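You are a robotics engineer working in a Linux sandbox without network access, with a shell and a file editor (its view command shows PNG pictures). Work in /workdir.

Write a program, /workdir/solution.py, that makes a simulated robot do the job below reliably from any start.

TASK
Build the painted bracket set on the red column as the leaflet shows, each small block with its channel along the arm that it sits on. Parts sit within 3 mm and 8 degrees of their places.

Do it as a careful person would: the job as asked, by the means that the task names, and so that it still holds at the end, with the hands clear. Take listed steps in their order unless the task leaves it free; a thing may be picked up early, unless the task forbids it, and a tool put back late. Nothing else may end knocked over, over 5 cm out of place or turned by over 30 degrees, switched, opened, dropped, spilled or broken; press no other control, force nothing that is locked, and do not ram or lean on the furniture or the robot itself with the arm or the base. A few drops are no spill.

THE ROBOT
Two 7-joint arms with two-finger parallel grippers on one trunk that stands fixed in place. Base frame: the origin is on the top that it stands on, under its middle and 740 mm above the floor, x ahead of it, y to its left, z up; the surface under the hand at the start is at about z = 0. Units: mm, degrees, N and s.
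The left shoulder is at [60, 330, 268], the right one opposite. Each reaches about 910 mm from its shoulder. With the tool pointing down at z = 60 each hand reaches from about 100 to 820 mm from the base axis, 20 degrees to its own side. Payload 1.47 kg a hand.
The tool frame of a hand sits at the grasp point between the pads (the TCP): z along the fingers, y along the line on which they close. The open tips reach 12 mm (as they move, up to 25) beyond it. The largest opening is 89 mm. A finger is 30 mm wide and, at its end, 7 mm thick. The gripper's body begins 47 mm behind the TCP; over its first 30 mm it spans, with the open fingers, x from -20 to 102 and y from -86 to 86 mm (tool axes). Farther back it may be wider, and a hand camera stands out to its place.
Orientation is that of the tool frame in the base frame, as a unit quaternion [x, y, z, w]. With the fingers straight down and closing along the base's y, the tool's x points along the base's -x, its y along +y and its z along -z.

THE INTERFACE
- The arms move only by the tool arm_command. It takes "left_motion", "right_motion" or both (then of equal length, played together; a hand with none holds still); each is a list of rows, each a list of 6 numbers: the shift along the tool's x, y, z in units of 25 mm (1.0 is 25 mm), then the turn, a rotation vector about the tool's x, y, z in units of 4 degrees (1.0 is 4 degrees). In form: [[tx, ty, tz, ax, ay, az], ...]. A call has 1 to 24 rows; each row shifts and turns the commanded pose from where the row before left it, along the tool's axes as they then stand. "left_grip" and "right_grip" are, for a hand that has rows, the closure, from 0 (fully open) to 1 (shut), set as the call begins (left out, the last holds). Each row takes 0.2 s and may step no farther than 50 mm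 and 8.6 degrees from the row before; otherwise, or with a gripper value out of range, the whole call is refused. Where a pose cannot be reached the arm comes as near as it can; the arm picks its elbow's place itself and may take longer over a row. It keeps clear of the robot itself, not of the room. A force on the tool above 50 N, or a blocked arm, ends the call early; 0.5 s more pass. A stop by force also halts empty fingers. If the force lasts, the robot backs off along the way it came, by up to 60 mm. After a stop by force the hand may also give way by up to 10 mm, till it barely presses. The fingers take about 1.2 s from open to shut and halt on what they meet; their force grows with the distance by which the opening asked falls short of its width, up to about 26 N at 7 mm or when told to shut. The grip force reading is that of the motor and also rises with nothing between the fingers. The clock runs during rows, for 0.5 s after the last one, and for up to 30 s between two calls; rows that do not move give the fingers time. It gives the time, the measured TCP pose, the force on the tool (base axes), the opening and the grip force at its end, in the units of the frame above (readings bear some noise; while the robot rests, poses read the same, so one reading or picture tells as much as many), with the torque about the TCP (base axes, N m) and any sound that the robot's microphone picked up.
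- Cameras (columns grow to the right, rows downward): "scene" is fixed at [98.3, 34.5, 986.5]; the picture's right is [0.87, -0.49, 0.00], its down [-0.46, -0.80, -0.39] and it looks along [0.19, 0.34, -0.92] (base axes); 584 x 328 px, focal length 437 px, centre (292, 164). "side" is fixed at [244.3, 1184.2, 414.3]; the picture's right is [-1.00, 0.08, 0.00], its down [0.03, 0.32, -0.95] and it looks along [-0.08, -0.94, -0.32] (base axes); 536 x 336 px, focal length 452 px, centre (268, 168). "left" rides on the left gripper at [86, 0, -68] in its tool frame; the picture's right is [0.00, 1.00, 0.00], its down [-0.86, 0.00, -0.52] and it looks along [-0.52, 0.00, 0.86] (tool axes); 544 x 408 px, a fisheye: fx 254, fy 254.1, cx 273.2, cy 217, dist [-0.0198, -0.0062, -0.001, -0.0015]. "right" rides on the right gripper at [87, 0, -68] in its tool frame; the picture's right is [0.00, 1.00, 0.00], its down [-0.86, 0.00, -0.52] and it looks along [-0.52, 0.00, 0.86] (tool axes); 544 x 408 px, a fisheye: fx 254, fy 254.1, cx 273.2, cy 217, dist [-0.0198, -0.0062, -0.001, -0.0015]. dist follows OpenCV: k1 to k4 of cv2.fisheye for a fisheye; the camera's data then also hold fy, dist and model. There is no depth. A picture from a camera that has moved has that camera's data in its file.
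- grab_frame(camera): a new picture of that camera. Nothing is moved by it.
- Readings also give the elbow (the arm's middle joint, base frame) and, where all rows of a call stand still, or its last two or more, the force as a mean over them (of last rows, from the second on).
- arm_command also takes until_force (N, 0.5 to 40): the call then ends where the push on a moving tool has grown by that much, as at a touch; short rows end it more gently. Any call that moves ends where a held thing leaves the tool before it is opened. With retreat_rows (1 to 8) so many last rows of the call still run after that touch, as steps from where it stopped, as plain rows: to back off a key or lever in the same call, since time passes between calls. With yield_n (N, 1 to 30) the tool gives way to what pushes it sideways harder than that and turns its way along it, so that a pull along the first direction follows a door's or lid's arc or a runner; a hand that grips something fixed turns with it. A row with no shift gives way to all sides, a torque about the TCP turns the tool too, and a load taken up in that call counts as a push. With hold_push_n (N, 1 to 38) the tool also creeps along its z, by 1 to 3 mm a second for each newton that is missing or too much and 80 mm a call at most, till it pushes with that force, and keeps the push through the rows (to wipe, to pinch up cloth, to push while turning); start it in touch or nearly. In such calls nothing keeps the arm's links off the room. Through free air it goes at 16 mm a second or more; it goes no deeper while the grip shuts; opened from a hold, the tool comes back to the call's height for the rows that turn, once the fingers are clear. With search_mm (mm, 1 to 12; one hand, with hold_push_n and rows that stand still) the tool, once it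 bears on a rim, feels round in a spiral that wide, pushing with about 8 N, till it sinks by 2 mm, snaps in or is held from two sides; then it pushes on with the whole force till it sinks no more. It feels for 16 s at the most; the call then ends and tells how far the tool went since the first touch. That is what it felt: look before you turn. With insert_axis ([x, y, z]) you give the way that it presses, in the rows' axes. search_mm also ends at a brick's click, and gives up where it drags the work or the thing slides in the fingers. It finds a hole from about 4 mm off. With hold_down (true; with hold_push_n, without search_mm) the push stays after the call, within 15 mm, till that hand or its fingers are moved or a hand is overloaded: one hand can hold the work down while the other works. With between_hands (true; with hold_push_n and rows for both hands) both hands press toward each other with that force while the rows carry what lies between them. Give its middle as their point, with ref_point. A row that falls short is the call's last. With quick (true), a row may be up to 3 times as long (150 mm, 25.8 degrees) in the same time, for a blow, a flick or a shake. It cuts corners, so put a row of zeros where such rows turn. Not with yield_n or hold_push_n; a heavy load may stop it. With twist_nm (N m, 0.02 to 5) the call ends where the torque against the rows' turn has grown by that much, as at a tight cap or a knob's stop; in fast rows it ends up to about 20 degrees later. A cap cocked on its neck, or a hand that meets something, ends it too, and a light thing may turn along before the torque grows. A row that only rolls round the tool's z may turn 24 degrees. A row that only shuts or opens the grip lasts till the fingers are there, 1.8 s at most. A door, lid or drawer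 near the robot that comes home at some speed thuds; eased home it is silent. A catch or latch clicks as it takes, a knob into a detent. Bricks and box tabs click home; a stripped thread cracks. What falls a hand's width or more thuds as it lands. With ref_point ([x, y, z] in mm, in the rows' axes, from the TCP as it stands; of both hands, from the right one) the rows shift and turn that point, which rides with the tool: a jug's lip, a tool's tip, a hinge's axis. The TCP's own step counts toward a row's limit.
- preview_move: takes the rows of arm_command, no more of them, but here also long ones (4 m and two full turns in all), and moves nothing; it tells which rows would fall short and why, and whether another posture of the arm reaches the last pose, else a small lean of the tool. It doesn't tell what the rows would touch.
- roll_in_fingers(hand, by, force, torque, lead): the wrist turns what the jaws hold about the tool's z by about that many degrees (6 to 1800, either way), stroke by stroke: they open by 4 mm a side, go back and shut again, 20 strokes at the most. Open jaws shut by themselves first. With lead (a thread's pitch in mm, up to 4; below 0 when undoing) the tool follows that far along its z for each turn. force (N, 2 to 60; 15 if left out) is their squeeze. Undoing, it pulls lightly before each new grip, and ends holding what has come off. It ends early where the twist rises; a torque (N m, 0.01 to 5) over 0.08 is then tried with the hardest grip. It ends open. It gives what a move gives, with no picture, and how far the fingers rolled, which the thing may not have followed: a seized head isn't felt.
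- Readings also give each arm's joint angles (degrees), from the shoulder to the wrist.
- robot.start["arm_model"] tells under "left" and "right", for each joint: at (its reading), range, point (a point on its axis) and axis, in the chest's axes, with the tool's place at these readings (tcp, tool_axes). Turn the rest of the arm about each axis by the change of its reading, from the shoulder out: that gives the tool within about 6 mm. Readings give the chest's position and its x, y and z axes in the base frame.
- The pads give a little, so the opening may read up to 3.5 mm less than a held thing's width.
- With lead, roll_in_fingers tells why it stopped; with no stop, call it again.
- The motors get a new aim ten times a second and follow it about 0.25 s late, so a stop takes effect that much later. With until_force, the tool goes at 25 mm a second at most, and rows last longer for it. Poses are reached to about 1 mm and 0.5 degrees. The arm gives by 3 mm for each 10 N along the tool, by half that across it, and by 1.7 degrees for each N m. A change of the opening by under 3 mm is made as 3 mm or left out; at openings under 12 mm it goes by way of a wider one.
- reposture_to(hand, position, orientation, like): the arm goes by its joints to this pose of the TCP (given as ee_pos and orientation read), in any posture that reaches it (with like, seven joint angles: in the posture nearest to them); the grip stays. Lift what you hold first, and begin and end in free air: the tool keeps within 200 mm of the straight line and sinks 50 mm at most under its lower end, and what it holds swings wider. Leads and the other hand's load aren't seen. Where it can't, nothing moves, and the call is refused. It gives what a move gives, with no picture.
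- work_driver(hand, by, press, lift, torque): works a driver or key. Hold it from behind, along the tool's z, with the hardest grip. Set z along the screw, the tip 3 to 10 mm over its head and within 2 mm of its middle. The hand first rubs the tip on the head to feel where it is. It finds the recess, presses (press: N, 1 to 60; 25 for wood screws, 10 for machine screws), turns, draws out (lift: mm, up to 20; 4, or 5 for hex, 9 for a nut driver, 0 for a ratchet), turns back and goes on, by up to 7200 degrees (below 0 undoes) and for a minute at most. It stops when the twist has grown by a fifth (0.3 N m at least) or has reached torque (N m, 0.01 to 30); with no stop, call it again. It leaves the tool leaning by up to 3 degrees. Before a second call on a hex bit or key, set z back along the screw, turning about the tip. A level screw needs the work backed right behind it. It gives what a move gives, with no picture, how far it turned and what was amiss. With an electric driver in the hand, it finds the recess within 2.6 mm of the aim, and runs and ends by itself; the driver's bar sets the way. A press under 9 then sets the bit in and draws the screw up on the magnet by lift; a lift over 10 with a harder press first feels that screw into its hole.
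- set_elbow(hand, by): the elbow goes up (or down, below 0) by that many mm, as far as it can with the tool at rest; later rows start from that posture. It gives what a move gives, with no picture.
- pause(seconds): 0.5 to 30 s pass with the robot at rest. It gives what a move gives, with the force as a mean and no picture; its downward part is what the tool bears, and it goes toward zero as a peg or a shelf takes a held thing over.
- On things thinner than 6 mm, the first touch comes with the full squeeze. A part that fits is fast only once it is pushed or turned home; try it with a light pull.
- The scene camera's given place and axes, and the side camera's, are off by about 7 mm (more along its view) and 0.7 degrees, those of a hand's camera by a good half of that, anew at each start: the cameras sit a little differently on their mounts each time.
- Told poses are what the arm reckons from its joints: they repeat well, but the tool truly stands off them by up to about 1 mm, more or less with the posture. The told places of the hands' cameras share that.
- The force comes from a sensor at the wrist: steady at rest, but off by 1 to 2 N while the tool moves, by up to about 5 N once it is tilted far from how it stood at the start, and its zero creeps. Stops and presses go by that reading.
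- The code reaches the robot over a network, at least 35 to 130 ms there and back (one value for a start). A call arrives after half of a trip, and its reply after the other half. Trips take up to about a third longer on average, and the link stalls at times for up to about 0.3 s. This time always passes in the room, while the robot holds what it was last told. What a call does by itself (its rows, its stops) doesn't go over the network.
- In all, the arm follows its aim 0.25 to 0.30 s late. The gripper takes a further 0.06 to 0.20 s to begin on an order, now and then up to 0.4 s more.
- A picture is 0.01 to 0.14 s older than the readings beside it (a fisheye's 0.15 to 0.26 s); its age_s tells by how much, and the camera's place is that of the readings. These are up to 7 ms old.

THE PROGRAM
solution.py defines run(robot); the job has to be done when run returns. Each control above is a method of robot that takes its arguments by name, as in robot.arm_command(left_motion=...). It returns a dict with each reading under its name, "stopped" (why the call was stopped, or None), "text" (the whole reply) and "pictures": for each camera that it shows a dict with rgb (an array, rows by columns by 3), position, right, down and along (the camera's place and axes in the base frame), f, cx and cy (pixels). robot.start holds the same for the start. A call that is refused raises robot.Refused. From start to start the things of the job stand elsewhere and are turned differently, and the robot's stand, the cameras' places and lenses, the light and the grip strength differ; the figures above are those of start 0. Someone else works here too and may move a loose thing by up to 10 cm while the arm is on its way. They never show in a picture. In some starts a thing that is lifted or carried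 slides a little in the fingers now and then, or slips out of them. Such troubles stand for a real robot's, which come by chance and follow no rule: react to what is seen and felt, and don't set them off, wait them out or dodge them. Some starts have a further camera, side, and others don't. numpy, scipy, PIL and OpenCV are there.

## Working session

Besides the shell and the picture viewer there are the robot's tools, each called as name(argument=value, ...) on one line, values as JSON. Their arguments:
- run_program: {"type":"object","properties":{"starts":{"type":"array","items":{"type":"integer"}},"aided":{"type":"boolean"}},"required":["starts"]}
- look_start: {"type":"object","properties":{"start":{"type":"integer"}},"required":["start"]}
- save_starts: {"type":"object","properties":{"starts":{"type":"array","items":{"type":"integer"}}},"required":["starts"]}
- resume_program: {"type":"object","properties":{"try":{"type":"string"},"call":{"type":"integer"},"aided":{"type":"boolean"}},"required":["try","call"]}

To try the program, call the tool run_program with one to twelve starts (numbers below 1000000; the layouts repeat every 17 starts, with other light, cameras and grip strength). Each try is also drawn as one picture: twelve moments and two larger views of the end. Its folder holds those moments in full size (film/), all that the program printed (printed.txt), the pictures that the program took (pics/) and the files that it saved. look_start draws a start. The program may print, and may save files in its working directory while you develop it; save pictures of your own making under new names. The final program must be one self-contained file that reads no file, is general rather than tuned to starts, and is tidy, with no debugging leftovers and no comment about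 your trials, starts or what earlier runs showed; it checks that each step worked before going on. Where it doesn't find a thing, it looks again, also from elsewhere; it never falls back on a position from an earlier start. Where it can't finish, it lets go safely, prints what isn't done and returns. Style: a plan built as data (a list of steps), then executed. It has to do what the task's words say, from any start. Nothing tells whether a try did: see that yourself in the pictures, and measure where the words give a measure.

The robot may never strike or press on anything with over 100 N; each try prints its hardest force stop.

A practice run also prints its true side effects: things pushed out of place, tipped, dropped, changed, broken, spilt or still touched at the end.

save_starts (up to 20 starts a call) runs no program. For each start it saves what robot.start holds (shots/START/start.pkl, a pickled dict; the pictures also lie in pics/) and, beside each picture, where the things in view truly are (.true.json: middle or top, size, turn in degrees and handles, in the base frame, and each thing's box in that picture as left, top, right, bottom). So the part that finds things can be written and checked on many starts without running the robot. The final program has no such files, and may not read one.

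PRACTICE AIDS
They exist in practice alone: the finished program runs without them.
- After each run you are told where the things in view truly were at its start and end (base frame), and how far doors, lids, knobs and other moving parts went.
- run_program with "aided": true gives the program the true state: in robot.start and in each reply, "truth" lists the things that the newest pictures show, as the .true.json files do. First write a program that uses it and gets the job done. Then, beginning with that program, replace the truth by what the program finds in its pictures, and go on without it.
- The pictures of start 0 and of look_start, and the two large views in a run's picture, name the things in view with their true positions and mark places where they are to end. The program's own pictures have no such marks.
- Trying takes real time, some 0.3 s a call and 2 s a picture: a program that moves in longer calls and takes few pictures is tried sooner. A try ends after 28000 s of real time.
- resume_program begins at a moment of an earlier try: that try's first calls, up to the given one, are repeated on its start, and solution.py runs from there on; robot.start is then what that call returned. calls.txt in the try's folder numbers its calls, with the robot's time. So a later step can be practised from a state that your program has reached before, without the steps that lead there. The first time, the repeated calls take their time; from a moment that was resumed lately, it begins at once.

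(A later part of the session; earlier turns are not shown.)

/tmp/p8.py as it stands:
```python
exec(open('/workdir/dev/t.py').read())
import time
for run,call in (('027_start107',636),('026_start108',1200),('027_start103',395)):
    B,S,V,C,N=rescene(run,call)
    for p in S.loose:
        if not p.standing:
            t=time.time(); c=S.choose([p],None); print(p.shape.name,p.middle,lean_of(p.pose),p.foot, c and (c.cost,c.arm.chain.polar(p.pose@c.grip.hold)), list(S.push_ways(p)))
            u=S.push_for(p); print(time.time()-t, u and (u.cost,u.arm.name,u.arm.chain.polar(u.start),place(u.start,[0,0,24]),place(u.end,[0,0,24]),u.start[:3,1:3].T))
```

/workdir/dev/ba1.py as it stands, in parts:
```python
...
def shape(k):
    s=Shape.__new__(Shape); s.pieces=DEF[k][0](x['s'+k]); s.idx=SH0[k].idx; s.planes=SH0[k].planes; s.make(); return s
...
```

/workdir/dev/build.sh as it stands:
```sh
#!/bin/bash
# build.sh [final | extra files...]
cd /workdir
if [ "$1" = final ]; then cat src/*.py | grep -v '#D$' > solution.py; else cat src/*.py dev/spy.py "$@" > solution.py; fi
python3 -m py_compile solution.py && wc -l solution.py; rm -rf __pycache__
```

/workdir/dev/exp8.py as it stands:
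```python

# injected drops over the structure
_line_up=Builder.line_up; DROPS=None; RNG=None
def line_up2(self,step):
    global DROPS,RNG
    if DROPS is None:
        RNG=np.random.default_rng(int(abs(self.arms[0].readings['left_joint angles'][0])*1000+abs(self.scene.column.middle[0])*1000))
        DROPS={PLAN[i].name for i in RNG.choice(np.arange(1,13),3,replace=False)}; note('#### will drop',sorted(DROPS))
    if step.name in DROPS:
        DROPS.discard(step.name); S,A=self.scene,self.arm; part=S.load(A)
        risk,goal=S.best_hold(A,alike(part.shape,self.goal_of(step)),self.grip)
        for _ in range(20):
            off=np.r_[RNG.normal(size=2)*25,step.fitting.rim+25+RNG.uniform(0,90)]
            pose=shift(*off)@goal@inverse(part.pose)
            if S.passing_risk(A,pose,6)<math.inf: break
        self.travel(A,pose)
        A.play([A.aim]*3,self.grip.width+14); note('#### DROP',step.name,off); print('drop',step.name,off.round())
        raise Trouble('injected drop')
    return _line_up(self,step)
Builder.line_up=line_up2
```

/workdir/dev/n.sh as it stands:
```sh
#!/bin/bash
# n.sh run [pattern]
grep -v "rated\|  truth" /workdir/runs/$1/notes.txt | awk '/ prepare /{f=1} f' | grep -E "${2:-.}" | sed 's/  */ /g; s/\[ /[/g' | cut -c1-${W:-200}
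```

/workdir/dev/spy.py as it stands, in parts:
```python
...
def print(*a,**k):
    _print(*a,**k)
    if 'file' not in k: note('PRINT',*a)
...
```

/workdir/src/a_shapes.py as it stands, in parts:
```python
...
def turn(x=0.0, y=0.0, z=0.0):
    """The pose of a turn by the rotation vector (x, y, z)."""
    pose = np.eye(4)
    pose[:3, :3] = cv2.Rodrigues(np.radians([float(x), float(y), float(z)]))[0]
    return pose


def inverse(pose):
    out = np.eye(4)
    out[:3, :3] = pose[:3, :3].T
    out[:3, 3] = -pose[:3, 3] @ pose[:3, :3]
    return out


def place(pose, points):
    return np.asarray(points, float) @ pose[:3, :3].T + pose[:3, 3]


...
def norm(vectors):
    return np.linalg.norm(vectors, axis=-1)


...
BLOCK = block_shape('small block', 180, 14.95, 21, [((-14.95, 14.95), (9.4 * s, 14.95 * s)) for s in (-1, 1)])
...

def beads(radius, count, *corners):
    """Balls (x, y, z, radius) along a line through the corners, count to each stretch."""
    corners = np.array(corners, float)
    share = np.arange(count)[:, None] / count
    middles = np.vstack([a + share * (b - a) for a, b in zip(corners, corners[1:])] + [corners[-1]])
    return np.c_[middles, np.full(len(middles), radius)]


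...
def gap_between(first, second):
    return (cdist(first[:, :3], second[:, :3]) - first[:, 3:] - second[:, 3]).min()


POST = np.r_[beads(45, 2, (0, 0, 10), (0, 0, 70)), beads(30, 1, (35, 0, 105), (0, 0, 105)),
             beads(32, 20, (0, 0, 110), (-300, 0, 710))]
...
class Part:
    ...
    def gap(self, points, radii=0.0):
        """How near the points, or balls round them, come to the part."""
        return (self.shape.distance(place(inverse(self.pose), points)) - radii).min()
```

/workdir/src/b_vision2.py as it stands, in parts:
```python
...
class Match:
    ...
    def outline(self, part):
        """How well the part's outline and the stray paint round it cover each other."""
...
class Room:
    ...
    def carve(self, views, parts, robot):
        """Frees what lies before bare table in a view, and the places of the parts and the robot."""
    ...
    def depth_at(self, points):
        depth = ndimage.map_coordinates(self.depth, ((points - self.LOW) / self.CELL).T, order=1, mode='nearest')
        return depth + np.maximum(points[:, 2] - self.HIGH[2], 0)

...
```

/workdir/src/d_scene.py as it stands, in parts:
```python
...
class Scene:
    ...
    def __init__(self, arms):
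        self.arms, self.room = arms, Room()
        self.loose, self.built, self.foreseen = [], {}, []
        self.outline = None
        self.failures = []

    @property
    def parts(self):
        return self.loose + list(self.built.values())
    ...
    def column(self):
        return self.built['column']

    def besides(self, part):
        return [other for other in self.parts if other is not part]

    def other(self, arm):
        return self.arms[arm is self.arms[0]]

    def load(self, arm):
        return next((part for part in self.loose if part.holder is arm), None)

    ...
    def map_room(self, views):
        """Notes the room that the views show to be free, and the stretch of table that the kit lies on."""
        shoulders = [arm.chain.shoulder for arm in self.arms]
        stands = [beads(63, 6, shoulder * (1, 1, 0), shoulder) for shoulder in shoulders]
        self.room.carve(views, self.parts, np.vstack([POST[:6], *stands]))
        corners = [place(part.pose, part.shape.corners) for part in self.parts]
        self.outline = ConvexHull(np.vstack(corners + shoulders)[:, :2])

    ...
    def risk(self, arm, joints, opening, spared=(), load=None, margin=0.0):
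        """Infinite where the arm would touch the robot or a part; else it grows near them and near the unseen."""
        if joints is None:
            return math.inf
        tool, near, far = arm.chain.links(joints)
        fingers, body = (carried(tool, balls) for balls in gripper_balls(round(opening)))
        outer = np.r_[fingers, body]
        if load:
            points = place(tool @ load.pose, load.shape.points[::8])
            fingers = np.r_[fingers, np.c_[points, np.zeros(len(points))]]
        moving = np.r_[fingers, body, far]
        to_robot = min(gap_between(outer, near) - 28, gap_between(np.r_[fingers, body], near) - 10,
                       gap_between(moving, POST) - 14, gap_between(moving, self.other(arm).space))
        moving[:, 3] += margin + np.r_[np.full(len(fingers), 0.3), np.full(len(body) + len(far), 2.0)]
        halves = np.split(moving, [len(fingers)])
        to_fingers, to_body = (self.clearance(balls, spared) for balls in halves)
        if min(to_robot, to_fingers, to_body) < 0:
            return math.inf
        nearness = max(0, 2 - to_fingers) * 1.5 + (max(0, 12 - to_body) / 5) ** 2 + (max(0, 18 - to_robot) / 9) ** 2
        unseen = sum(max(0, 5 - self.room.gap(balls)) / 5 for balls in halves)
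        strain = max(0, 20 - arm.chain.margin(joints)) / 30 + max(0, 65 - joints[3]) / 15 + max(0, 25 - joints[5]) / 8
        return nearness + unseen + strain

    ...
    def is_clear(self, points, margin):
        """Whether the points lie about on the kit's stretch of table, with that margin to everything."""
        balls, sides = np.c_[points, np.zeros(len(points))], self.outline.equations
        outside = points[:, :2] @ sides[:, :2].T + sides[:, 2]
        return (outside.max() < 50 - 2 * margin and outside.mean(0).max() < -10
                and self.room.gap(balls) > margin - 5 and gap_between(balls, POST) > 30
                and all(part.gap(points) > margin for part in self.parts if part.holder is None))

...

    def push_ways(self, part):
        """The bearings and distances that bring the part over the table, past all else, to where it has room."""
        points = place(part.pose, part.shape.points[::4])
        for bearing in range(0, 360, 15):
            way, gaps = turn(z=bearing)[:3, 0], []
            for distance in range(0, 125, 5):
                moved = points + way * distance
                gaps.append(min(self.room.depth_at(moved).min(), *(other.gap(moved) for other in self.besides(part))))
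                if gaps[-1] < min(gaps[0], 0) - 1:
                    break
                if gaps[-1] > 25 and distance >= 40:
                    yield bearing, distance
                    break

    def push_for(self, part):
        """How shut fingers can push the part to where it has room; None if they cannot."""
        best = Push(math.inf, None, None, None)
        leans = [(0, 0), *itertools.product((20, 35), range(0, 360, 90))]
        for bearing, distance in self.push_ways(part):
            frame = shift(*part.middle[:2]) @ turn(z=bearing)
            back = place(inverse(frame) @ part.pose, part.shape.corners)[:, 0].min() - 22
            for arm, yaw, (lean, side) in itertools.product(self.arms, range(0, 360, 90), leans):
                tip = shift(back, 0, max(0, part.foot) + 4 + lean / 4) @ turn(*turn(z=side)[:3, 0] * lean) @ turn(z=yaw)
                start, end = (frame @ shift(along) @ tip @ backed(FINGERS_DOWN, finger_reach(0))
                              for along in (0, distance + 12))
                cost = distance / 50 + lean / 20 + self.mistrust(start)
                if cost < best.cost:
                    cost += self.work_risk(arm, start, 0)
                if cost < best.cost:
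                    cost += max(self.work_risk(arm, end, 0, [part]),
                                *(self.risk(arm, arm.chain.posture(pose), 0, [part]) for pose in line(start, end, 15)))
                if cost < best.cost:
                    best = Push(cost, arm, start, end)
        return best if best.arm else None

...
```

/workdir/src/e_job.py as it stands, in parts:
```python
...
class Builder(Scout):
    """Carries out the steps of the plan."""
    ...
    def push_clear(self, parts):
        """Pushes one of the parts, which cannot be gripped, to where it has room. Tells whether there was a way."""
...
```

```bash
cd /workdir && python3 - <<'EOF'
p='src/d_scene.py'; s=open(p).read()
old=s[s.index("    def push_ways"):s.index("    def push_for")]
s=s.replace(old,'''    def push_ways(self, part):
        """The bearings and distances that bring the part over the table, past all else, to where it has room."""
        def gaps(points):
            return np.array([self.room.depth_at(points).min(), gap_between(as_balls(points), self.stands) - 40,
                             *(other.gap(points) for other in self.besides(part))])

        points = place(part.pose, part.shape.points[::4])
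        least = gaps(points).clip(max=0) - 1
        for bearing in range(0, 360, 15):
            for distance in range(5, 125, 5):
                moved = gaps(points + turn(z=bearing)[:3, 0] * distance)
                if any(moved < least):
                    break
                if moved.min() > 25 and distance >= 40:
                    yield bearing, distance
                    break

''')
s=s.replace("""            back = place(inverse(frame) @ part.pose, part.shape.corners)[:, 0].min() - 22
""","""            points = place(inverse(frame) @ part.pose, part.shape.points)
            back = points[np.abs(points[:, 1]) < 16, 0].min() - 22
""")
s=s.replace("""        self.failures = []
""","""        self.failures = []
        self.shoulders = [arm.chain.shoulder for arm in arms]
        self.stands = np.vstack([POST[:6], *(beads(63, 6, top * (1, 1, 0), top) for top in self.shoulders)])
""")
s=s.replace("""        shoulders = [arm.chain.shoulder for arm in self.arms]
        stands = [beads(63, 6, shoulder * (1, 1, 0), shoulder) for shoulder in shoulders]
        self.room.carve(views, self.parts, np.vstack([POST[:6], *stands]))
""","""        self.room.carve(views, self.parts, self.stands)
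""").replace("np.vstack(corners + shoulders)","np.vstack(corners + self.shoulders)")
s=s.replace("""            points = place(tool @ load.pose, load.shape.points[::8])
            fingers = np.r_[fingers, np.c_[points, np.zeros(len(points))]]
""","""            fingers = np.r_[fingers, as_balls(place(tool @ load.pose, load.shape.points[::8]))]
""").replace("balls, sides = np.c_[points, np.zeros(len(points))], self.outline.equations","balls, sides = as_balls(points), self.outline.equations")
open(p,'w').write(s)
p='src/a_shapes.py'; s=open(p).read()
s=s.replace('''def beads(radius, count, *corners):
    """Balls (x, y, z, radius) along a line through the corners, count to each stretch."""
''','''def as_balls(points, radius=0.0):
    """Balls (x, y, z, radius) round the points."""
    return np.c_[points, np.full(len(points), radius)]


def beads(radius, count, *corners):
    """Balls along a line through the corners, count to each stretch."""
''').replace("""    middles = np.vstack([a + share * (b - a) for a, b in zip(corners, corners[1:])] + [corners[-1]])
    return np.c_[middles, np.full(len(middles), radius)]
""","""    return as_balls(np.vstack([a + share * (b - a) for a, b in zip(corners, corners[1:])] + [corners[-1]]), radius)
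""")
open(p,'w').write(s)
EOF
OMP_NUM_THREADS=1 python3 /tmp/p8.py
dev/build.sh dev/exp8.py
```

```text
small block [ 307.92 -182.03   15.65] 89.8593523736972 0.691446198016461 (np.float64(24.93788652400735), array([556.08, -65.93,  33.15,   0.01, -44.86,  54.2 ])) [(15, 90), (30, 85), (45, 115)]
4.422410011291504 (np.float64(12.015430761205543), 'right', array([256.87,  36.12,  33.31,   0.  ,  35.  ,  68.88]), array([ 271.05, -191.76,   13.65]), array([ 369.58, -165.36,   13.65]), array([[ 0.97,  0.26,  0.  ],
       [ 0.15, -0.55, -0.82]]))
small block [313.48  16.62  15.09] 64.4537822993136 0.4564073076641879 None [(0, 40), (15, 40), (30, 40), (45, 40), (60, 40), (75, 55), (90, 110), (285, 85), (300, 85), (315, 50), (330, 40), (345, 40)]
3.085622549057007 (np.float64(6.856546141023214), 'right', array([463.49,  56.27,  33.08,   0.  ,  35.  , -41.27]), array([304.18,  51.9 ,  13.42]), array([329.28, -41.8 ,  13.42]), array([[ 0.26, -0.97,  0.  ],
       [-0.55, -0.15, -0.82]]))
short blue arm [118.44 415.14   9.32] 91.34177780788016 -0.16949927699143608 None [(45, 75), (60, 70)]
1.7340164184570312 None
2069 solution.py
```

```bash
cd /workdir && cat > dev/exp9.py <<'EOF'

# one forced push of the block nearest to the column, before the lower block 2
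_carry=Builder.carry_out; PUSHED=[]
def carry2(self,step):
    if step.name=='lower block 2' and not PUSHED:
        PUSHED.append(1); S=self.scene
        print('forced push', self.push_clear(sorted([p for p in S.loose if p.shape is BLOCK],key=lambda p:norm(p.middle-S.column.middle))[:2]))
        return
    return _carry(self,step)
Builder.carry_out=carry2
EOF
dev/build.sh dev/exp8.py dev/exp9.py
```

```text
2079 solution.py
```

run_program(starts=[107,111,112,114,115,116,117,118], aided=true)

```text
start 107: the program ran to its end; ended at 2696 s after 1831 calls; force stops 0; side effects: none; picture: runs/028_start107/film.png
truly, at the start (base frame, mm): column plinth middle [364.0, 198.0, 69.0], turned 7.0 degrees; large cap block middle [285.0, 3.0, 18.0], turned 0.0 degrees; short green arm middle [311.0, 467.0, 17.0], turned -82.0 degrees; short blue arm middle [427.0, 374.0, 17.0], turned -90.0 degrees; small block middle [297.0, -122.0, 11.0], turned 148.0 degrees; small block middle [122.0, 175.0, 11.0], turned -104.0 degrees; small block middle [504.0, -149.0, 11.0], turned -42.0 degrees; small block middle [147.0, -126.0, 11.0], turned -144.0 degrees; long green arm middle [178.0, 455.0, 23.0], turned -36.0 degrees; long blue arm middle [376.0, 440.0, 23.0], turned -92.0 degrees; small block middle [202.0, 133.0, 11.0], turned 145.0 degrees; small block middle [134.0, 20.0, 11.0], turned 67.0 degrees; small block middle [277.0, 67.0, 11.0], turned -115.0 degrees; small block middle [416.0, -23.0, 11.0], turned -119.0 degrees; leaflet middle [576.0, 171.0, 133.0], turned -95.0 degrees; marble slab middle [338.0, -285.0, 89.0], turned -90.0 degrees
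truly, at the end (base frame, mm): column plinth middle [364.0, 198.0, 69.0], turned 7.0 degrees; large cap block middle [364.0, 198.0, 143.0], turned 9.0 degrees; short green arm middle [364.0, 199.0, 163.0], turned -81.0 degrees; short blue arm middle [364.0, 198.0, 163.0], turned 9.0 degrees; small block middle [378.0, 110.0, 221.0], turned -81.0 degrees; small block middle [413.0, 206.0, 183.0], turned -171.0 degrees; small block middle [275.0, 185.0, 221.0], turned 9.0 degrees; small block middle [453.0, 212.0, 221.0], turned 9.0 degrees; long green arm middle [364.0, 199.0, 195.0], turned -81.0 degrees; long blue arm middle [364.0, 199.0, 195.0], turned -171.0 degrees; small block middle [315.0, 191.0, 183.0], turned -171.0 degrees; small block middle [349.0, 288.0, 221.0], turned 99.0 degrees; small block middle [356.0, 248.0, 183.0], turned 99.0 degrees; small block middle [372.0, 149.0, 183.0], turned -81.0 degrees; grooved post middle [225.0, -733.0, 9.0], turned 87.0 degrees; grooved post middle [286.0, -733.0, 9.0], turned 93.0 degrees
drop short green arm [-53.   5. 107.]
Setback at the short green arm: injected drop
drop short blue arm [ 27.  37. 109.]
Setback at the short blue arm: injected drop
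Setback at the short blue arm: the left arm did not arrive: stopped in row 6 (left hand): the force on the tool changed by as much as was asked; the commanded pose now lies on the row's line, as far along as the tool got
Setback at the short blue arm: the left arm did not arrive: stopped in row 7 (left hand): the force on the tool changed by as much as was asked; the commanded pose now lies on the row's line, as far along as the tool got
Setback at the short blue arm: the left arm did not arrive: stopped in row 6 (left hand): the force on the tool changed by as much as was asked; the commanded pose now lies on the row's line, as far along as the tool got
Setback at the short blue arm: the left arm did not arrive: stopped in row 3 (left hand): the force on the tool changed by as much as was asked; the commanded pose now lies on the row's line, as far along as the tool got
Setback at the short blue arm: the left arm did not arrive: stopped in row 4 (left hand): the force on the tool changed by as much as was asked; the commanded pose now lies on the row's line, as far along as the tool got
Setback at the short blue arm: the left arm did not arrive: stopped in row 3 (left hand): the force on the tool changed by as much as was asked; the commanded pose now lies on the row's line, as far along as the tool got
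Setback at the short blue arm: the short blue arm could not be gripped where it lay
Setback at the short blue arm: the short blue arm could not be gripped where it lay
forced push True
drop long blue arm [  9.  16. 104.]
Setback at the long blue arm: injected drop
The bracket set is built.
calls 1832 pictures 228 cpu 458

start 111: the program ran to its end; ended at 3844 s after 2456 calls; force stops 0; side effects: none; picture: runs/028_start111/film.png
truly, at the start (base frame, mm): column plinth middle [317.0, -26.0, 69.0], turned -90.0 degrees; large cap block middle [452.0, -105.0, 18.0], turned -4.0 degrees; short green arm middle [212.0, 180.0, 17.0], turned -82.0 degrees; short blue arm middle [451.0, 81.0, 17.0], turned 69.0 degrees; small block middle [421.0, -25.0, 11.0], turned 149.0 degrees; small block middle [571.0, -242.0, 11.0], turned -132.0 degrees; small block middle [198.0, -181.0, 11.0], turned 53.0 degrees; small block middle [159.0, -62.0, 11.0], turned 120.0 degrees; long green arm middle [301.0, 197.0, 23.0], turned -87.0 degrees; long blue arm middle [361.0, 176.0, 23.0], turned -98.0 degrees; small block middle [500.0, -250.0, 11.0], turned 66.0 degrees; small block middle [422.0, -234.0, 11.0], turned -135.0 degrees; small block middle [343.0, -194.0, 11.0], turned 45.0 degrees; small block middle [266.0, -329.0, 11.0], turned 145.0 degrees; leaflet middle [606.0, 32.0, 133.0], turned -90.0 degrees; marble slab middle [338.0, -485.0, 89.0], turned -90.0 degrees
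truly, at the end (base frame, mm): column plinth middle [252.0, -54.0, 69.0], turned -89.0 degrees; large cap block middle [252.0, -54.0, 143.0], turned 1.0 degrees; short green arm middle [252.0, -54.0, 163.0], turned 91.0 degrees; short blue arm middle [252.0, -54.0, 163.0], turned -179.0 degrees; small block middle [71.0, 22.0, 11.0], turned 149.0 degrees; small block middle [253.0, -144.0, 221.0], turned -89.0 degrees; small block middle [252.0, -4.0, 183.0], turned -89.0 degrees; small block middle [202.0, -55.0, 183.0], turned -180.0 degrees; long green arm middle [252.0, -54.0, 195.0], turned -89.0 degrees; long blue arm middle [252.0, -54.0, 196.0], turned -179.0 degrees; small block middle [43.0, -58.0, 15.0], turned 172.0 degrees; small block middle [303.0, -54.0, 183.0], turned 1.0 degrees; small block middle [253.0, -104.0, 183.0], turned 91.0 degrees; small block middle [252.0, 37.0, 222.0], turned 91.0 degrees; carved bracket middle [244.0, -545.0, 46.0], turned -180.0 degrees; carved bracket middle [244.0, -505.0, 46.0], turned -180.0 degrees
drop lower block 1 [-18.  20.  53.]
Setback at the lower block 1: injected drop
forced push True
drop lower block 4 [-22. -44. 114.]
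Setback at the lower block 4: injected drop
drop upper block 2 [-10.  -3.  33.]
Setback at the upper block 2: injected drop
Setback at the upper block 3: no small block is within reach
Setback at the upper block 3: no small block is within reach
Setback at the upper block 3: no small block is within reach
Setback at the upper block 3: no small block is within reach
Setback at the upper block 3: no small block is within reach
Setback at the upper block 3: no small block is within reach
Setback at the upper block 3: no small block is within reach
Setback at the upper block 3: no small block is within reach
Setback at the upper block 3: no small block is within reach
Setback at the upper block 3: no small block is within reach
Setback at the upper block 3: no small block is within reach
Setback at the upper block 3: no small block is within reach
Giving up: the upper block 3 could not be set in its place
Not done: upper block 3, upper block 4
calls 2457 pictures 313 cpu 836

start 112: the program ran to its end; ended at 2964 s after 1948 calls; force stops 0; side effects: none; picture: runs/028_start112/film.png
truly, at the start (base frame, mm): column plinth middle [277.0, -17.0, 69.0], turned 101.0 degrees; large cap block middle [221.0, -199.0, 18.0], turned -170.0 degrees; short green arm middle [442.0, -12.0, 17.0], turned -39.0 degrees; short blue arm middle [457.0, 195.0, 17.0], turned -122.0 degrees; small block middle [278.0, -284.0, 11.0], turned -42.0 degrees; small block middle [94.0, 39.0, 11.0], turned -123.0 degrees; small block middle [110.0, -118.0, 11.0], turned 116.0 degrees; small block middle [110.0, -20.0, 11.0], turned 63.0 degrees; long green arm middle [191.0, 154.0, 23.0], turned -7.0 degrees; long blue arm middle [358.0, 184.0, 23.0], turned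 -103.0 degrees; small block middle [320.0, -340.0, 11.0], turned -93.0 degrees; small block middle [484.0, -133.0, 11.0], turned 86.0 degrees; small block middle [342.0, -161.0, 11.0], turned 56.0 degrees; small block middle [468.0, -207.0, 11.0], turned -119.0 degrees; leaflet middle [626.0, -23.0, 133.0], turned -90.0 degrees; marble slab middle [338.0, -485.0, 89.0], turned -90.0 degrees
truly, at the end (base frame, mm): column plinth middle [277.0, -17.0, 69.0], turned 101.0 degrees; large cap block middle [278.0, -17.0, 143.0], turned -80.0 degrees; short green arm middle [278.0, -17.0, 163.0], turned -80.0 degrees; short blue arm middle [278.0, -17.0, 163.0], turned 10.0 degrees; small block middle [262.0, 71.0, 221.0], turned -80.0 degrees; small block middle [57.0, -34.0, 15.0], turned -145.0 degrees; small block middle [229.0, -25.0, 183.0], turned 10.0 degrees; small block middle [287.0, -66.0, 183.0], turned -80.0 degrees; long green arm middle [278.0, -17.0, 195.0], turned -80.0 degrees; long blue arm middle [278.0, -17.0, 195.0], turned 10.0 degrees; small block middle [189.0, -33.0, 221.0], turned 10.0 degrees; small block middle [327.0, -8.0, 183.0], turned 10.0 degrees; small block middle [269.0, 33.0, 183.0], turned -80.0 degrees; small block middle [294.0, -106.0, 221.0], turned 100.0 degrees; carved bracket middle [244.0, -545.0, 46.0], turned -180.0 degrees; carved bracket middle [244.0, -505.0, 46.0], turned -180.0 degrees
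Setback at the short blue arm: the short blue arm is no longer in its place
drop short blue arm [19. 16. 74.]
Setback at the short blue arm: injected drop
Setback at the short blue arm: the hands cannot meet to turn the short blue arm
forced push True
drop lower block 3 [-21.  10. 101.]
Setback at the lower block 3: injected drop
drop lower block 4 [ 26. -59.  38.]
Setback at the lower block 4: injected drop
Setback at the upper block 4: no small block is within reach
Setback at the upper block 4: no small block is within reach
Setback at the upper block 4: no small block is within reach
Setback at the upper block 4: no small block is within reach
Setback at the upper block 4: no small block is within reach
Setback at the upper block 4: no small block is within reach
Setback at the upper block 4: no small block is within reach
Setback at the upper block 4: no small block is within reach
Setback at the upper block 4: no small block is within reach
Setback at the upper block 4: no small block is within reach
Setback at the upper block 4: no small block is within reach
Setback at the upper block 4: no small block is within reach
Giving up: the upper block 4 could not be set in its place
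Not done: upper block 4
calls 1949 pictures 244 cpu 506

start 114: the program ran to its end; ended at 3110 s after 1965 calls; force stops 0; side effects: none; picture: runs/028_start114/film.png
truly, at the start (base frame, mm): column plinth middle [274.0, 9.0, 69.0], turned 113.0 degrees; large cap block middle [350.0, -194.0, 18.0], turned -63.0 degrees; short green arm middle [310.0, 250.0, 17.0], turned -90.0 degrees; short blue arm middle [419.0, 204.0, 17.0], turned -64.0 degrees; small block middle [210.0, 160.0, 11.0], turned 73.0 degrees; small block middle [569.0, -320.0, 11.0], turned 68.0 degrees; small block middle [447.0, -281.0, 11.0], turned 58.0 degrees; small block middle [441.0, -220.0, 11.0], turned -147.0 degrees; long green arm middle [114.0, 72.0, 23.0], turned -73.0 degrees; long blue arm middle [438.0, 14.0, 23.0], turned 73.0 degrees; small block middle [371.0, -289.0, 11.0], turned 136.0 degrees; small block middle [84.0, -227.0, 11.0], turned 176.0 degrees; small block middle [221.0, -118.0, 11.0], turned -14.0 degrees; small block middle [224.0, -251.0, 11.0], turned 84.0 degrees; leaflet middle [605.0, 46.0, 133.0], turned -91.0 degrees; marble slab middle [338.0, -485.0, 89.0], turned -90.0 degrees
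truly, at the end (base frame, mm): column plinth middle [274.0, 9.0, 69.0], turned 113.0 degrees; large cap block middle [274.0, 9.0, 143.0], turned 22.0 degrees; short green arm middle [274.0, 10.0, 163.0], turned -68.0 degrees; short blue arm middle [274.0, 9.0, 163.0], turned -158.0 degrees; small block middle [255.0, 56.0, 183.0], turned 111.0 degrees; small block middle [357.0, 42.0, 221.0], turned 21.0 degrees; small block middle [190.0, -23.0, 221.0], turned -158.0 degrees; small block middle [292.0, -37.0, 183.0], turned 111.0 degrees; long green arm middle [274.0, 9.0, 195.0], turned 111.0 degrees; long blue arm middle [274.0, 9.0, 195.0], turned 21.0 degrees; small block middle [307.0, -75.0, 221.0], turned 111.0 degrees; small block middle [241.0, 93.0, 221.0], turned -69.0 degrees; small block middle [320.0, 27.0, 183.0], turned 22.0 degrees; small block middle [227.0, -9.0, 183.0], turned -159.0 degrees; carved bracket middle [244.0, -545.0, 46.0], turned 180.0 degrees; carved bracket middle [244.0, -505.0, 46.0], turned 180.0 degrees
forced push True
drop lower block 3 [ 40. -10.  83.]
Setback at the lower block 3: injected drop
drop long green arm [ 1. -7. 88.]
Setback at the long green arm: injected drop
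Setback at the long green arm: the left arm did not arrive: stopped in row 3 (left hand): the held thing left the tool; the commanded pose is now the measured one
drop upper block 1 [-11.  16.  93.]
Setback at the upper block 1: injected drop
The bracket set is built.
calls 1966 pictures 238 cpu 616

start 115: the program ran to its end; ended at 2165 s after 1429 calls; force stops 0; side effects: none; picture: runs/028_start115/film.png
truly, at the start (base frame, mm): column plinth middle [333.0, 15.0, 69.0], turned -6.0 degrees; large cap block middle [342.0, -115.0, 18.0], turned 53.0 degrees; short green arm middle [76.0, 117.0, 17.0], turned -72.0 degrees; short blue arm middle [459.0, 321.0, 17.0], turned 128.0 degrees; small block middle [411.0, -206.0, 11.0], turned -12.0 degrees; small block middle [170.0, -186.0, 11.0], turned 68.0 degrees; small block middle [212.0, -320.0, 11.0], turned -67.0 degrees; small block middle [377.0, -279.0, 11.0], turned -115.0 degrees; long green arm middle [182.0, 9.0, 23.0], turned 66.0 degrees; long blue arm middle [304.0, 262.0, 23.0], turned 145.0 degrees; small block middle [232.0, -201.0, 11.0], turned 32.0 degrees; small block middle [453.0, 106.0, 11.0], turned -30.0 degrees; small block middle [386.0, -346.0, 11.0], turned 157.0 degrees; small block middle [472.0, -298.0, 11.0], turned 139.0 degrees; leaflet middle [602.0, 0.0, 133.0], turned -90.0 degrees; marble slab middle [338.0, -485.0, 89.0], turned -90.0 degrees
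truly, at the end (base frame, mm): column plinth middle [333.0, 15.0, 69.0], turned -6.0 degrees; large cap block middle [333.0, 15.0, 143.0], turned 84.0 degrees; short green arm middle [334.0, 15.0, 163.0], turned 83.0 degrees; short blue arm middle [333.0, 15.0, 163.0], turned 174.0 degrees; small block middle [339.0, 65.0, 183.0], turned -96.0 degrees; small block middle [284.0, 20.0, 183.0], turned -6.0 degrees; small block middle [244.0, 25.0, 221.0], turned -6.0 degrees; small block middle [383.0, 9.0, 183.0], turned -6.0 degrees; long green arm middle [334.0, 15.0, 195.0], turned -96.0 degrees; long blue arm middle [333.0, 15.0, 195.0], turned 174.0 degrees; small block middle [328.0, -35.0, 183.0], turned 84.0 degrees; small block middle [344.0, 105.0, 221.0], turned -96.0 degrees; small block middle [423.0, 6.0, 221.0], turned 173.0 degrees; small block middle [324.0, -75.0, 221.0], turned -96.0 degrees; carved bracket middle [244.0, -545.0, 46.0], turned -180.0 degrees; carved bracket middle [244.0, -505.0, 46.0], turned -180.0 degrees
drop lower block 1 [-20. -13.  44.]
Setback at the lower block 1: injected drop
forced push True
Setback at the long green arm: the long green arm is no longer in its place
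drop long blue arm [-28. -29.  69.]
Setback at the long blue arm: injected drop
drop upper block 2 [-10.   1.  36.]
Setback at the upper block 2: injected drop
The bracket set is built.
calls 1430 pictures 171 cpu 375

start 116: the program ran to its end; ended at 2848 s after 1916 calls; force stops 0; side effects: none; picture: runs/028_start116/film.png
truly, at the start (base frame, mm): column plinth middle [375.0, 150.0, 69.0], turned -133.0 degrees; large cap block middle [154.0, -1.0, 18.0], turned -126.0 degrees; short green arm middle [314.0, 405.0, 17.0], turned -87.0 degrees; short blue arm middle [344.0, 298.0, 17.0], turned -169.0 degrees; small block middle [255.0, -23.0, 11.0], turned 92.0 degrees; small block middle [118.0, -161.0, 11.0], turned -66.0 degrees; small block middle [324.0, -146.0, 11.0], turned 169.0 degrees; small block middle [445.0, 355.0, 11.0], turned 176.0 degrees; long green arm middle [188.0, 261.0, 23.0], turned 60.0 degrees; long blue arm middle [367.0, 509.0, 23.0], turned -7.0 degrees; small block middle [153.0, 126.0, 11.0], turned -90.0 degrees; small block middle [421.0, -46.0, 11.0], turned 146.0 degrees; small block middle [492.0, -140.0, 11.0], turned -98.0 degrees; small block middle [151.0, -80.0, 11.0], turned 71.0 degrees; marble slab middle [338.0, -285.0, 89.0], turned -90.0 degrees; carved bracket middle [244.0, -225.0, 46.0], turned -180.0 degrees
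truly, at the end (base frame, mm): column plinth middle [375.0, 150.0, 69.0], turned -133.0 degrees; large cap block middle [375.0, 150.0, 143.0], turned 135.0 degrees; short green arm middle [375.0, 150.0, 163.0], turned -135.0 degrees; short blue arm middle [375.0, 150.0, 163.0], turned 135.0 degrees; small block middle [339.0, 115.0, 183.0], turned 45.0 degrees; small block middle [311.0, 213.0, 221.0], turned 135.0 degrees; small block middle [340.0, 185.0, 183.0], turned -45.0 degrees; small block middle [410.0, 115.0, 183.0], turned 135.0 degrees; long green arm middle [375.0, 150.0, 195.0], turned -135.0 degrees; long blue arm middle [375.0, 150.0, 195.0], turned 135.0 degrees; small block middle [438.0, 86.0, 221.0], turned -45.0 degrees; small block middle [410.0, 185.0, 183.0], turned 45.0 degrees; small block middle [439.0, 213.0, 221.0], turned 45.0 degrees; small block middle [311.0, 86.0, 221.0], turned -135.0 degrees; grooved post middle [225.0, -733.0, 9.0], turned 87.0 degrees; grooved post middle [286.0, -733.0, 9.0], turned 93.0 degrees
forced push True
drop lower block 3 [-48.  -5. 101.]
Setback at the lower block 3: injected drop
drop lower block 4 [30. -1. 86.]
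Setback at the lower block 4: injected drop
drop long green arm [ 38. -17. 111.]
Setback at the long green arm: injected drop
Setback at the long green arm: the left arm did not arrive: stopped in row 8 (left hand): the force on the tool changed by as much as was asked; the commanded pose now lies on the row's line, as far along as the tool got
Setback at the lower block 3: the long green arm is no longer in its place
Setback at the lower block 3: the fingers did not close on the long green arm
Setback at the lower block 3: the long green arm is no longer in its place
Setback at the lower block 3: the left arm did not arrive: stopped in row 7 (left hand): the force on the tool changed by as much as was asked; the commanded pose now lies on the row's line, as far along as the tool got
Setback at the upper block 4: the small block is no longer in its place
The bracket set is built.
calls 1917 pictures 249 cpu 579

start 117: the program ran to its end; ended at 1046 s after 682 calls; force stops 0; side effects: none; picture: runs/028_start117/film.png
truly, at the start (base frame, mm): column plinth middle [328.0, 400.0, 69.0], turned -90.0 degrees; large cap block middle [376.0, 236.0, 18.0], turned -153.0 degrees; short green arm middle [465.0, 704.0, 17.0], turned -100.0 degrees; short blue arm middle [23.0, 519.0, 17.0], turned 97.0 degrees; small block middle [431.0, 442.0, 11.0], turned -72.0 degrees; small block middle [474.0, 43.0, 11.0], turned -54.0 degrees; small block middle [289.0, 297.0, 11.0], turned 80.0 degrees; small block middle [207.0, 364.0, 11.0], turned 114.0 degrees; long green arm middle [223.0, 512.0, 23.0], turned -95.0 degrees; long blue arm middle [345.0, 584.0, 23.0], turned -122.0 degrees; small block middle [236.0, 235.0, 11.0], turned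 174.0 degrees; small block middle [146.0, 165.0, 11.0], turned 15.0 degrees; small block middle [295.0, 87.0, 11.0], turned 142.0 degrees; small block middle [301.0, 172.0, 11.0], turned -32.0 degrees; marble slab middle [338.0, -85.0, 89.0], turned -90.0 degrees; carved bracket middle [244.0, -25.0, 46.0], turned -180.0 degrees
truly, at the end (base frame, mm): column plinth middle [328.0, 400.0, 69.0], turned -90.0 degrees; large cap block middle [328.0, 400.0, 143.0], turned 180.0 degrees; short green arm middle [242.0, 402.0, 9.0], turned -88.0 degrees; short blue arm middle [23.0, 519.0, 17.0], turned 97.0 degrees; small block middle [457.0, 520.0, 11.0], turned 45.0 degrees; small block middle [474.0, 43.0, 11.0], turned -54.0 degrees; small block middle [382.0, 170.0, 11.0], turned 45.0 degrees; small block middle [232.0, 120.0, 11.0], turned 45.0 degrees; long green arm middle [207.0, 520.0, 23.0], turned 45.0 degrees; long blue arm middle [345.0, 584.0, 23.0], turned -122.0 degrees; small block middle [236.0, 235.0, 11.0], turned 174.0 degrees; small block middle [146.0, 165.0, 11.0], turned 15.0 degrees; small block middle [295.0, 87.0, 11.0], turned 142.0 degrees; small block middle [301.0, 172.0, 11.0], turned -32.0 degrees; grooved post middle [225.0, -533.0, 9.0], turned 87.0 degrees; grooved post middle [286.0, -533.0, 9.0], turned 93.0 degrees
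drop short green arm [ 6. 12. 93.]
Setback at the short green arm: injected drop
Setback at the short green arm: the long green arm is no longer in its place
Setback at the short green arm: no short green arm is within reach
Setback at the short green arm: no short green arm is within reach
Setback at the short green arm: no short green arm is within reach
Setback at the short green arm: no short green arm is within reach
Setback at the short green arm: no short green arm is within reach
Setback at the short green arm: no short green arm is within reach
Setback at the short green arm: no short green arm is within reach
Setback at the short green arm: no short green arm is within reach
Giving up: the short green arm could not be set in its place
Not done: short green arm, short blue arm, lower block 1, lower block 2, lower block 3, lower block 4, long green arm, long blue arm, upper block 1, upper block 2, upper block 3, upper block 4
calls 683 pictures 94 cpu 214

start 118: the program ran to its end; ended at 9879 s after 5937 calls; force stops 0; side effects: dougong block5 on the floor; picture: runs/028_start118/film.png
truly, at the start (base frame, mm): column plinth middle [328.0, 350.0, 69.0], turned -90.0 degrees; large cap block middle [399.0, 45.0, 18.0], turned 2.0 degrees; short green arm middle [290.0, 588.0, 17.0], turned -92.0 degrees; short blue arm middle [442.0, 466.0, 17.0], turned 89.0 degrees; small block middle [321.0, 467.0, 11.0], turned -105.0 degrees; small block middle [183.0, 265.0, 11.0], turned 90.0 degrees; small block middle [190.0, 392.0, 11.0], turned -101.0 degrees; small block middle [451.0, -41.0, 11.0], turned -75.0 degrees; long green arm middle [161.0, 524.0, 23.0], turned -32.0 degrees; long blue arm middle [384.0, 536.0, 23.0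], turned -86.0 degrees; small block middle [316.0, 184.0, 11.0], turned -19.0 degrees; small block middle [435.0, 297.0, 11.0], turned -81.0 degrees; small block middle [349.0, 246.0, 11.0], turned 171.0 degrees; small block middle [232.0, 48.0, 11.0], turned -6.0 degrees; leaflet middle [582.0, 285.0, 133.0], turned -92.0 degrees; marble slab middle [338.0, -135.0, 89.0], turned -90.0 degrees
truly, at the end (base frame, mm): column plinth middle [328.0, 350.0, 69.0], turned -90.0 degrees; large cap block middle [328.0, 350.0, 143.0], turned -92.0 degrees; short green arm middle [328.0, 350.0, 163.0], turned 88.0 degrees; short blue arm middle [328.0, 350.0, 163.0], turned 178.0 degrees; small block middle [379.0, 348.0, 183.0], turned -2.0 degrees; small block middle [279.0, 352.0, 183.0], turned 178.0 degrees; small block middle [331.0, 400.0, 183.0], turned -92.0 degrees; small block middle [325.0, 261.0, 221.0], turned -92.0 degrees; long green arm middle [329.0, 350.0, 195.0], turned 88.0 degrees; long blue arm middle [329.0, 350.0, 195.0], turned -2.0 degrees; small block middle [326.0, 300.0, 183.0], turned 88.0 degrees; small block middle [382.0, 1705.0, -725.0], turned -109.0 degrees; small block middle [239.0, 354.0, 221.0], turned -2.0 degrees; small block middle [333.0, 440.0, 221.0], turned -92.0 degrees; grooved post middle [225.0, -583.0, 9.0], turned 87.0 degrees; grooved post middle [286.0, -583.0, 9.0], turned 93.0 degrees
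drop lower block 1 [-10.   1.  92.]
Setback at the lower block 1: injected drop
Setback at the lower block 1: the small block cannot be gripped that way
forced push True
drop lower block 4 [ 7. 21. 98.]
Setback at the lower block 4: injected drop
drop long green arm [  6.  -6. 110.]
Setback at the long green arm: injected drop
Setback at the long green arm: the long green arm cannot be gripped that way
Setback at the lower block 1: the long green arm is no longer in its place
Setback at the upper block 4: no small block is within reach
Setback at the upper block 4: no small block is within reach
Setback at the upper block 4: no small block is within reach
Setback at the upper block 4: no small block is within reach
Setback at the upper block 4: no small block is within reach
Setback at the upper block 4: no small block is within reach
Setback at the upper block 4: no small block is within reach
Setback at the upper block 4: no small block is within reach
Setback at the upper block 4: no small block is within reach
Setback at the upper block 4: no small block is within reach
Setback at the upper block 4: no small block is within reach
Setback at the upper block 4: no small block is within reach
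Giving up: the upper block 4 could not be set in its place
Not done: upper block 4
calls 5938 pictures 838 cpu 2313
```

```bash
cd /workdir
for s in 111 112 117; do echo "--- $s"; W=170 dev/n.sh 028_start$s "DROP|push|lump|true near|rescue|uncover|aside|heard" | awk '!seen[substr($0,index($0,"]"),40)]++' | head -24; done
```

```text
--- 111
[212 t309] ===== aside small block right 2.10 16.22 [420.47 -25.19 0.05] [471.89 40.2 28.02 0.01 0. 108.19]
[491 t737] #### DROP lower block 1 [-18.3 19.69 53.34]
[560 t836] lump gold [179.82 104.17 12.95] 45.00 0.95 [small block [180.84 103.89 10.42] 0.01 -0.08 True]
[560 t836] true near small block [182.00 104.00 11.00] 106.00 0
[578 t887] lump gold [269.96 -373.28 81.33] 132.00 0.08 [small block [268.05 -372.81 89.08] 84.48 70.58 False]
[578 t887] true near small block [266.00 -329.00 11.00] 145.00 0
[596 t934] lump gold [70.12 22.61 19.61] 49.00 0.85 [small block [70.51 22.51 11.15] 0.00 0.65 True]
[596 t934] true near small block [71.00 22.00 11.00] 149.00 0
[661 t1048] ===== push small block [342.31 -194.14 11.25] 0.80 left [598.18 -65.54 29. 0. -0. -84.46] [45.03 26. 0. 0. 0. 0. ]
[710 t1123] lump gold [294.31 -397.35 98.77] 138.00 0.14 [small block [303.73 -395.16 103.53] 95.33 85.97 False]
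[728 t1167] lump gold [377.58 -174.25 12.33] 41.00 0.94 [small block [377.88 -174.11 10.66] 0.01 0.16 True]
[728 t1167] true near small block [379.00 -174.00 11.00] 30.00 0
[728 t1167] PRINT forced push True
[856 t1361] text arm_command [heard: thud]
[856 t1361] #### DROP lower block 4 [-22.11 -43.96 113.5 ]
[924 t1448] lump gold [275.58 -378.59 87.12] 144.00 0.11 [small block [276.99 -384.59 86.6 ] 118.92 68.38 False]
[946 t1497] lump gold [448.93 60.95 12.58] 37.00 0.93 [small block [447.36 61.14 15.52] 63.20 1.01 False]
[946 t1497] true near small block [447.00 62.00 15.00] 2.00 63
[946 t1497] ===== rescue small block right 7.30 [447.36 61.14 15.52] 63.20 0.00 [539.82 46.32 33.87 -0.22 -33.2 -44.63]
[1244 t1942] #### DROP upper block 2 [-10.29 -2.51 33.19]
[1307 t2026] lump gold [42.24 -68.55 19.88] 53.00 0.51 [small block [45.32 -59.22 16.59] 162.00 0.77 False]
[1307 t2026] true near small block [43.00 -58.00 15.00] 172.00 63
[1330 t2083] lump gold [252.44 -587.99 12.89] 36.00 0.10 [small block [254.98 -586. 16.87] 19.13 2.90 False]
[1330 t2083] true near small block [571.00 -242.00 11.00] -132.00 0
--- 112
[129 t184] ===== aside small block left 2.90 None [108.68 -20.4 -0.41] [356.91 -81.4 30.24 0. 12.04 53.89]
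[337 t477] lump blue [452.97 281.5 13.97] 49.00 0.90 [short blue arm [450.98 277.84 16.33] 0.02 0.08 True]
[337 t477] true near short blue arm [451.00 278.00 17.00] -124.00 0
[358 t530] #### DROP short blue arm [19.08 15.51 73.61]
[421 t615] lump blue [457.3 -35.17 12.65] 61.00 0.89 [short blue arm [454.7 -37.58 10.15] 90.69 0.90 False]
[421 t615] true near short blue arm [455.00 -37.00 9.00] -178.00 90
[421 t615] ===== rescue short blue arm left 19.70 [454.7 -37.58 10.15] 90.69 90.00 [550.58 -41.41 28.88 0.71 20.12 -137.19]
[526 t799] lump blue [420.32 -29.63 12.69] 49.00 0.90 [short blue arm [418.38 -31.67 10.08] 90.27 0.70 False]
[526 t799] true near short blue arm [419.00 -31.00 9.00] 90.00 90
[526 t799] ===== rescue short blue arm left 15.00 [418.38 -31.67 10.08] 90.27 90.00 [494.4 -42.96 30.08 0.27 -0.3 132.58]
[721 t1104] ===== push small block [159.32 93.25 10.7 ] 0.80 right [427.67 81.63 28.46 0. -0. 8.37] [52. 0. 0. 0. 0. 0.]
[771 t1182] lump gold [202.69 92.45 12.32] 33.00 0.88 [small block [202.29 93.83 10.76] 0.01 0.26 True]
[771 t1182] true near small block [203.00 94.00 11.00] 1.00 0
[771 t1182] PRINT forced push True
[852 t1312] text arm_command [heard: thud, thud]
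[852 t1312] #### DROP lower block 3 [-20.59 9.93 101.18]
[920 t1408] lump gold [271.78 -371.34 81.56] 144.00 0.02 [small block [271.35 -377.26 87.9 ] 80.55 66.79 False]
[920 t1408] true near small block [320.00 -340.00 11.00] -93.00 0
[943 t1456] lump gold [61.13 -36.33 14.03] 49.00 0.66 [small block [56.18 -34.41 13.59] 64.56 -1.64 False]
[943 t1456] true near small block [57.00 -34.00 15.00] -145.00 63
[1014 t1584] #### DROP lower block 4 [25.87 -59.05 37.56]
[1088 t1687] lump gold [278.23 -376.79 81.16] 132.00 0.05 [small block [281.56 -386.7 76. ] 116.01 57.16 False]
[1110 t1737] lump gold [440.9 134.61 12.84] 41.00 0.88 [small block [441.79 136.01 11.29] 177.35 -0.18 False]
[1110 t1737] true near small block [442.00 136.00 11.00] 20.00 180
--- 117
[117 t171] ===== aside small block left 5.60 12.32 [430.38 441.94 0.55] [387.03 16.81 28.53 0. -0.02 1.06]
[142 t222] ===== aside small block left 6.70 None [206.94 364.09 0.18] [153.8 8.52 32.6 -0.03 -30. 105.42]
[240 t359] text arm_command [heard: thud, thud]
[240 t359] #### DROP short green arm [5.91 11.74 93.02]
[294 t429] lump green [239.13 395.95 13.83] 73.00 0.86 [short green arm [239.42 401.86 9.78] 98.96 -1.74 False]
[294 t429] true near short green arm [242.00 402.00 9.00] -88.00 90
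[294 t429] ===== uncover long green arm left 6.50 [223.04 512.14 23.04]
[361 t537] lump green [221. 508.74 23.91] 57.00 0.85 [long green arm [222.31 511.43 22.15] 0.04 -0.37 True]
[361 t537] true near long green arm [223.00 512.00 23.00] -105.00 0
[386 t605] ===== uncover small block left 7.00 [288.98 297.46 10.34]
```

```bash
cd /workdir && W=190 dev/n.sh 028_start118 "DROP|push|lump|true near|rescue|uncover|aside|heard|PRINT|UNKNOWN|gripped" | awk '/DROP long green/{f=1} f' | head -24; echo; W=170 dev/n.sh 028_start107 "DROP|push|lump|true near|rescue|uncover|aside|heard|gripped" | awk '/DROP short blue/{f=1} f' | head -24
```

```text
[1463 t2532] #### DROP long green arm [6.24 -5.64 109.74]
[1463 t2532] PRINT drop long green arm [6. -6. 110.]
[1463 t2532] PRINT Setback at the long green arm: injected drop
[1520 t2615] lump green [323.38 347.4 200.24] 228.00 0.61 [long green arm [327.83 349.29 198.41] 58.68 178.99 False]
[1520 t2615] true near long green arm [327.00 349.00 198.00] -90.00 61
[1543 t2670] lump gold [304.94 -9.81 93.24] 192.00 0.00 None
[1543 t2670] true near small block [232.00 48.00 11.00] -6.00 0
[1543 t2670] lump gold [826.17 305.51 22.91] 77.00 0.33 [small block [827.77 307.45 24.93] 112.24 2.45 False]
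[1543 t2670] true near small block [378.00 351.00 183.00] 0.00 0
[1567 t2728] lump gold [234.07 -239.09 8.84] 54.00 0.16 [small block [239.68 -236.5 15.43] 40.65 0.28 False]
[1567 t2728] true near small block [232.00 48.00 11.00] -6.00 0
[1751 t3001] lump gold [251.18 -76.31 20.26] 90.00 0.36 [small block [252.3 -78.22 17.54] 89.82 2.13 False]
[1751 t3001] true near small block [232.00 48.00 11.00] -6.00 0
[1774 t3057] lump gold [344.75 -205.36 11.63] 37.00 0.37 [small block [342.87 -205.78 16.56] 81.83 0.18 False]
[1774 t3057] true near small block [451.00 -41.00 11.00] -75.00 0
[1774 t3057] UNKNOWN small block [328.00 400.00 183.00] -90.00 0 [172.00 193.00]
[1774 t3057] UNKNOWN small block [328.00 300.00 183.00] 90.00 0 [172.00 193.00]
[1774 t3057] UNKNOWN small block [382.00 1705.00 -725.00] -109.00 90 [-740.00 -710.00]
[1774 t3057] ===== rescue long green arm left 10.30 [327.96 349.34 198.51] 58.06 0.00 [260.7 19.7 212.38 58.88 12.69 59.31]
[1789 t3098] PRINT Setback at the long green arm: the long green arm cannot be gripped that way
[1850 t3181] lump gold [298.06 -10. 86.89] 132.00 0.14 [small block [301.46 -22.77 87.86] 94.96 69.64 False]
[1850 t3181] true near small block [232.00 48.00 11.00] -6.00 0
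[1850 t3181] lump gold [773.76 302.27 57.88] 102.00 0.21 [small block [775.74 303.68 56.64] 150.98 38.34 False]
[1850 t3181] true near small block [378.00 351.00 183.00] 0.00 0

[482 t747] #### DROP short blue arm [26.8 37.15 109.44]
[539 t818] lump blue [473.35 264.11 20.33] 61.00 0.87 [short blue arm [474.37 260.23 15.9 ] 0.00 -0.35 True]
[539 t818] true near short blue arm [475.00 261.00 17.00] 84.00 0
[692 t1043] ===== push short blue arm [474.41 260.09 16.12] 35.81 left [462.06 -19.2 28.26 0. -0. -55.8 ] [-30.28 113.01 0. 0. 0. 0. ]
[735 t1107] ===== push short blue arm [474.42 260.62 16.14] 35.84 left [461.9 -19.14 28.26 0. -0. 124.14] [-30.28 113.01 0. 0. 0. 0. ]
[778 t1172] ===== push short blue arm [474.43 260.6 16.31] 36.01 left [461.92 -19.14 28.29 0. -0. 34.14] [-30.28 113.01 0. 0. 0. 0. ]
[821 t1235] ===== push short blue arm [474.36 260.34 16.02] 37.21 left [457.33 -18.31 31.8 0. -20. -56.69] [-30.28 113.01 0. 0. 0. 0. ]
[865 t1307] lump blue [439.69 287.07 14.05] 61.00 0.87 [short blue arm [439.47 286.36 15.4 ] 0.01 -0.85 True]
[865 t1307] true near short blue arm [440.00 287.00 17.00] 86.00 0
[865 t1307] PRINT Setback at the short blue arm: the short blue arm could not be gripped where it lay
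[902 t1372] ===== push short blue arm [439.49 286.81 15.66] 32.64 left [408.92 -18.5 31.8 -20. 0. 108.5 ] [0. 87. 0. 0. 0. 0.]
[946 t1446] lump blue [438.36 367.2 12.76] 53.00 0.87 [short blue arm [437.74 364.81 16.06] 0.00 -0.19 True]
[946 t1446] true near short blue arm [439.00 365.00 17.00] 92.00 0
[946 t1446] PRINT Setback at the short blue arm: the short blue arm could not be gripped where it lay
[997 t1537] gripped 17.90 [0.18 -0.24 -0.08 -0.16 0. -0.1 ]
[1054 t1607] gripped 29.90 [-0.27 0.07 0.19 0.25 -0.01 -0.24]
[1090 t1651] ===== push small block [416.08 -21.93 9.89] 0.80 left [538.39 -46.99 28.26 0. -0. -28.01] [-13.46 50.23 0. 0. 0. 0. ]
[1146 t1736] lump gold [403.01 20.59 13.17] 45.00 0.89 [small block [403.09 21.3 11.04] 0.01 0.54 True]
[1146 t1736] true near small block [404.00 21.00 11.00] -118.00 0
[1146 t1736] PRINT forced push True
[1160 t1783] gripped 29.90 [0.25 0.31 0.14 0.09 0.06 0.22]
[1213 t1853] gripped 29.90 [0.08 -0.43 -0.64 0.05 0.03 0.09]
[1279 t1939] gripped 29.90 [0.05 0.9 1.2 -0.09 0.11 -0.03]
[1327 t2002] gripped 17.90 [-0.47 0.7 -0.37 -0. -0.04 -0.13]
```

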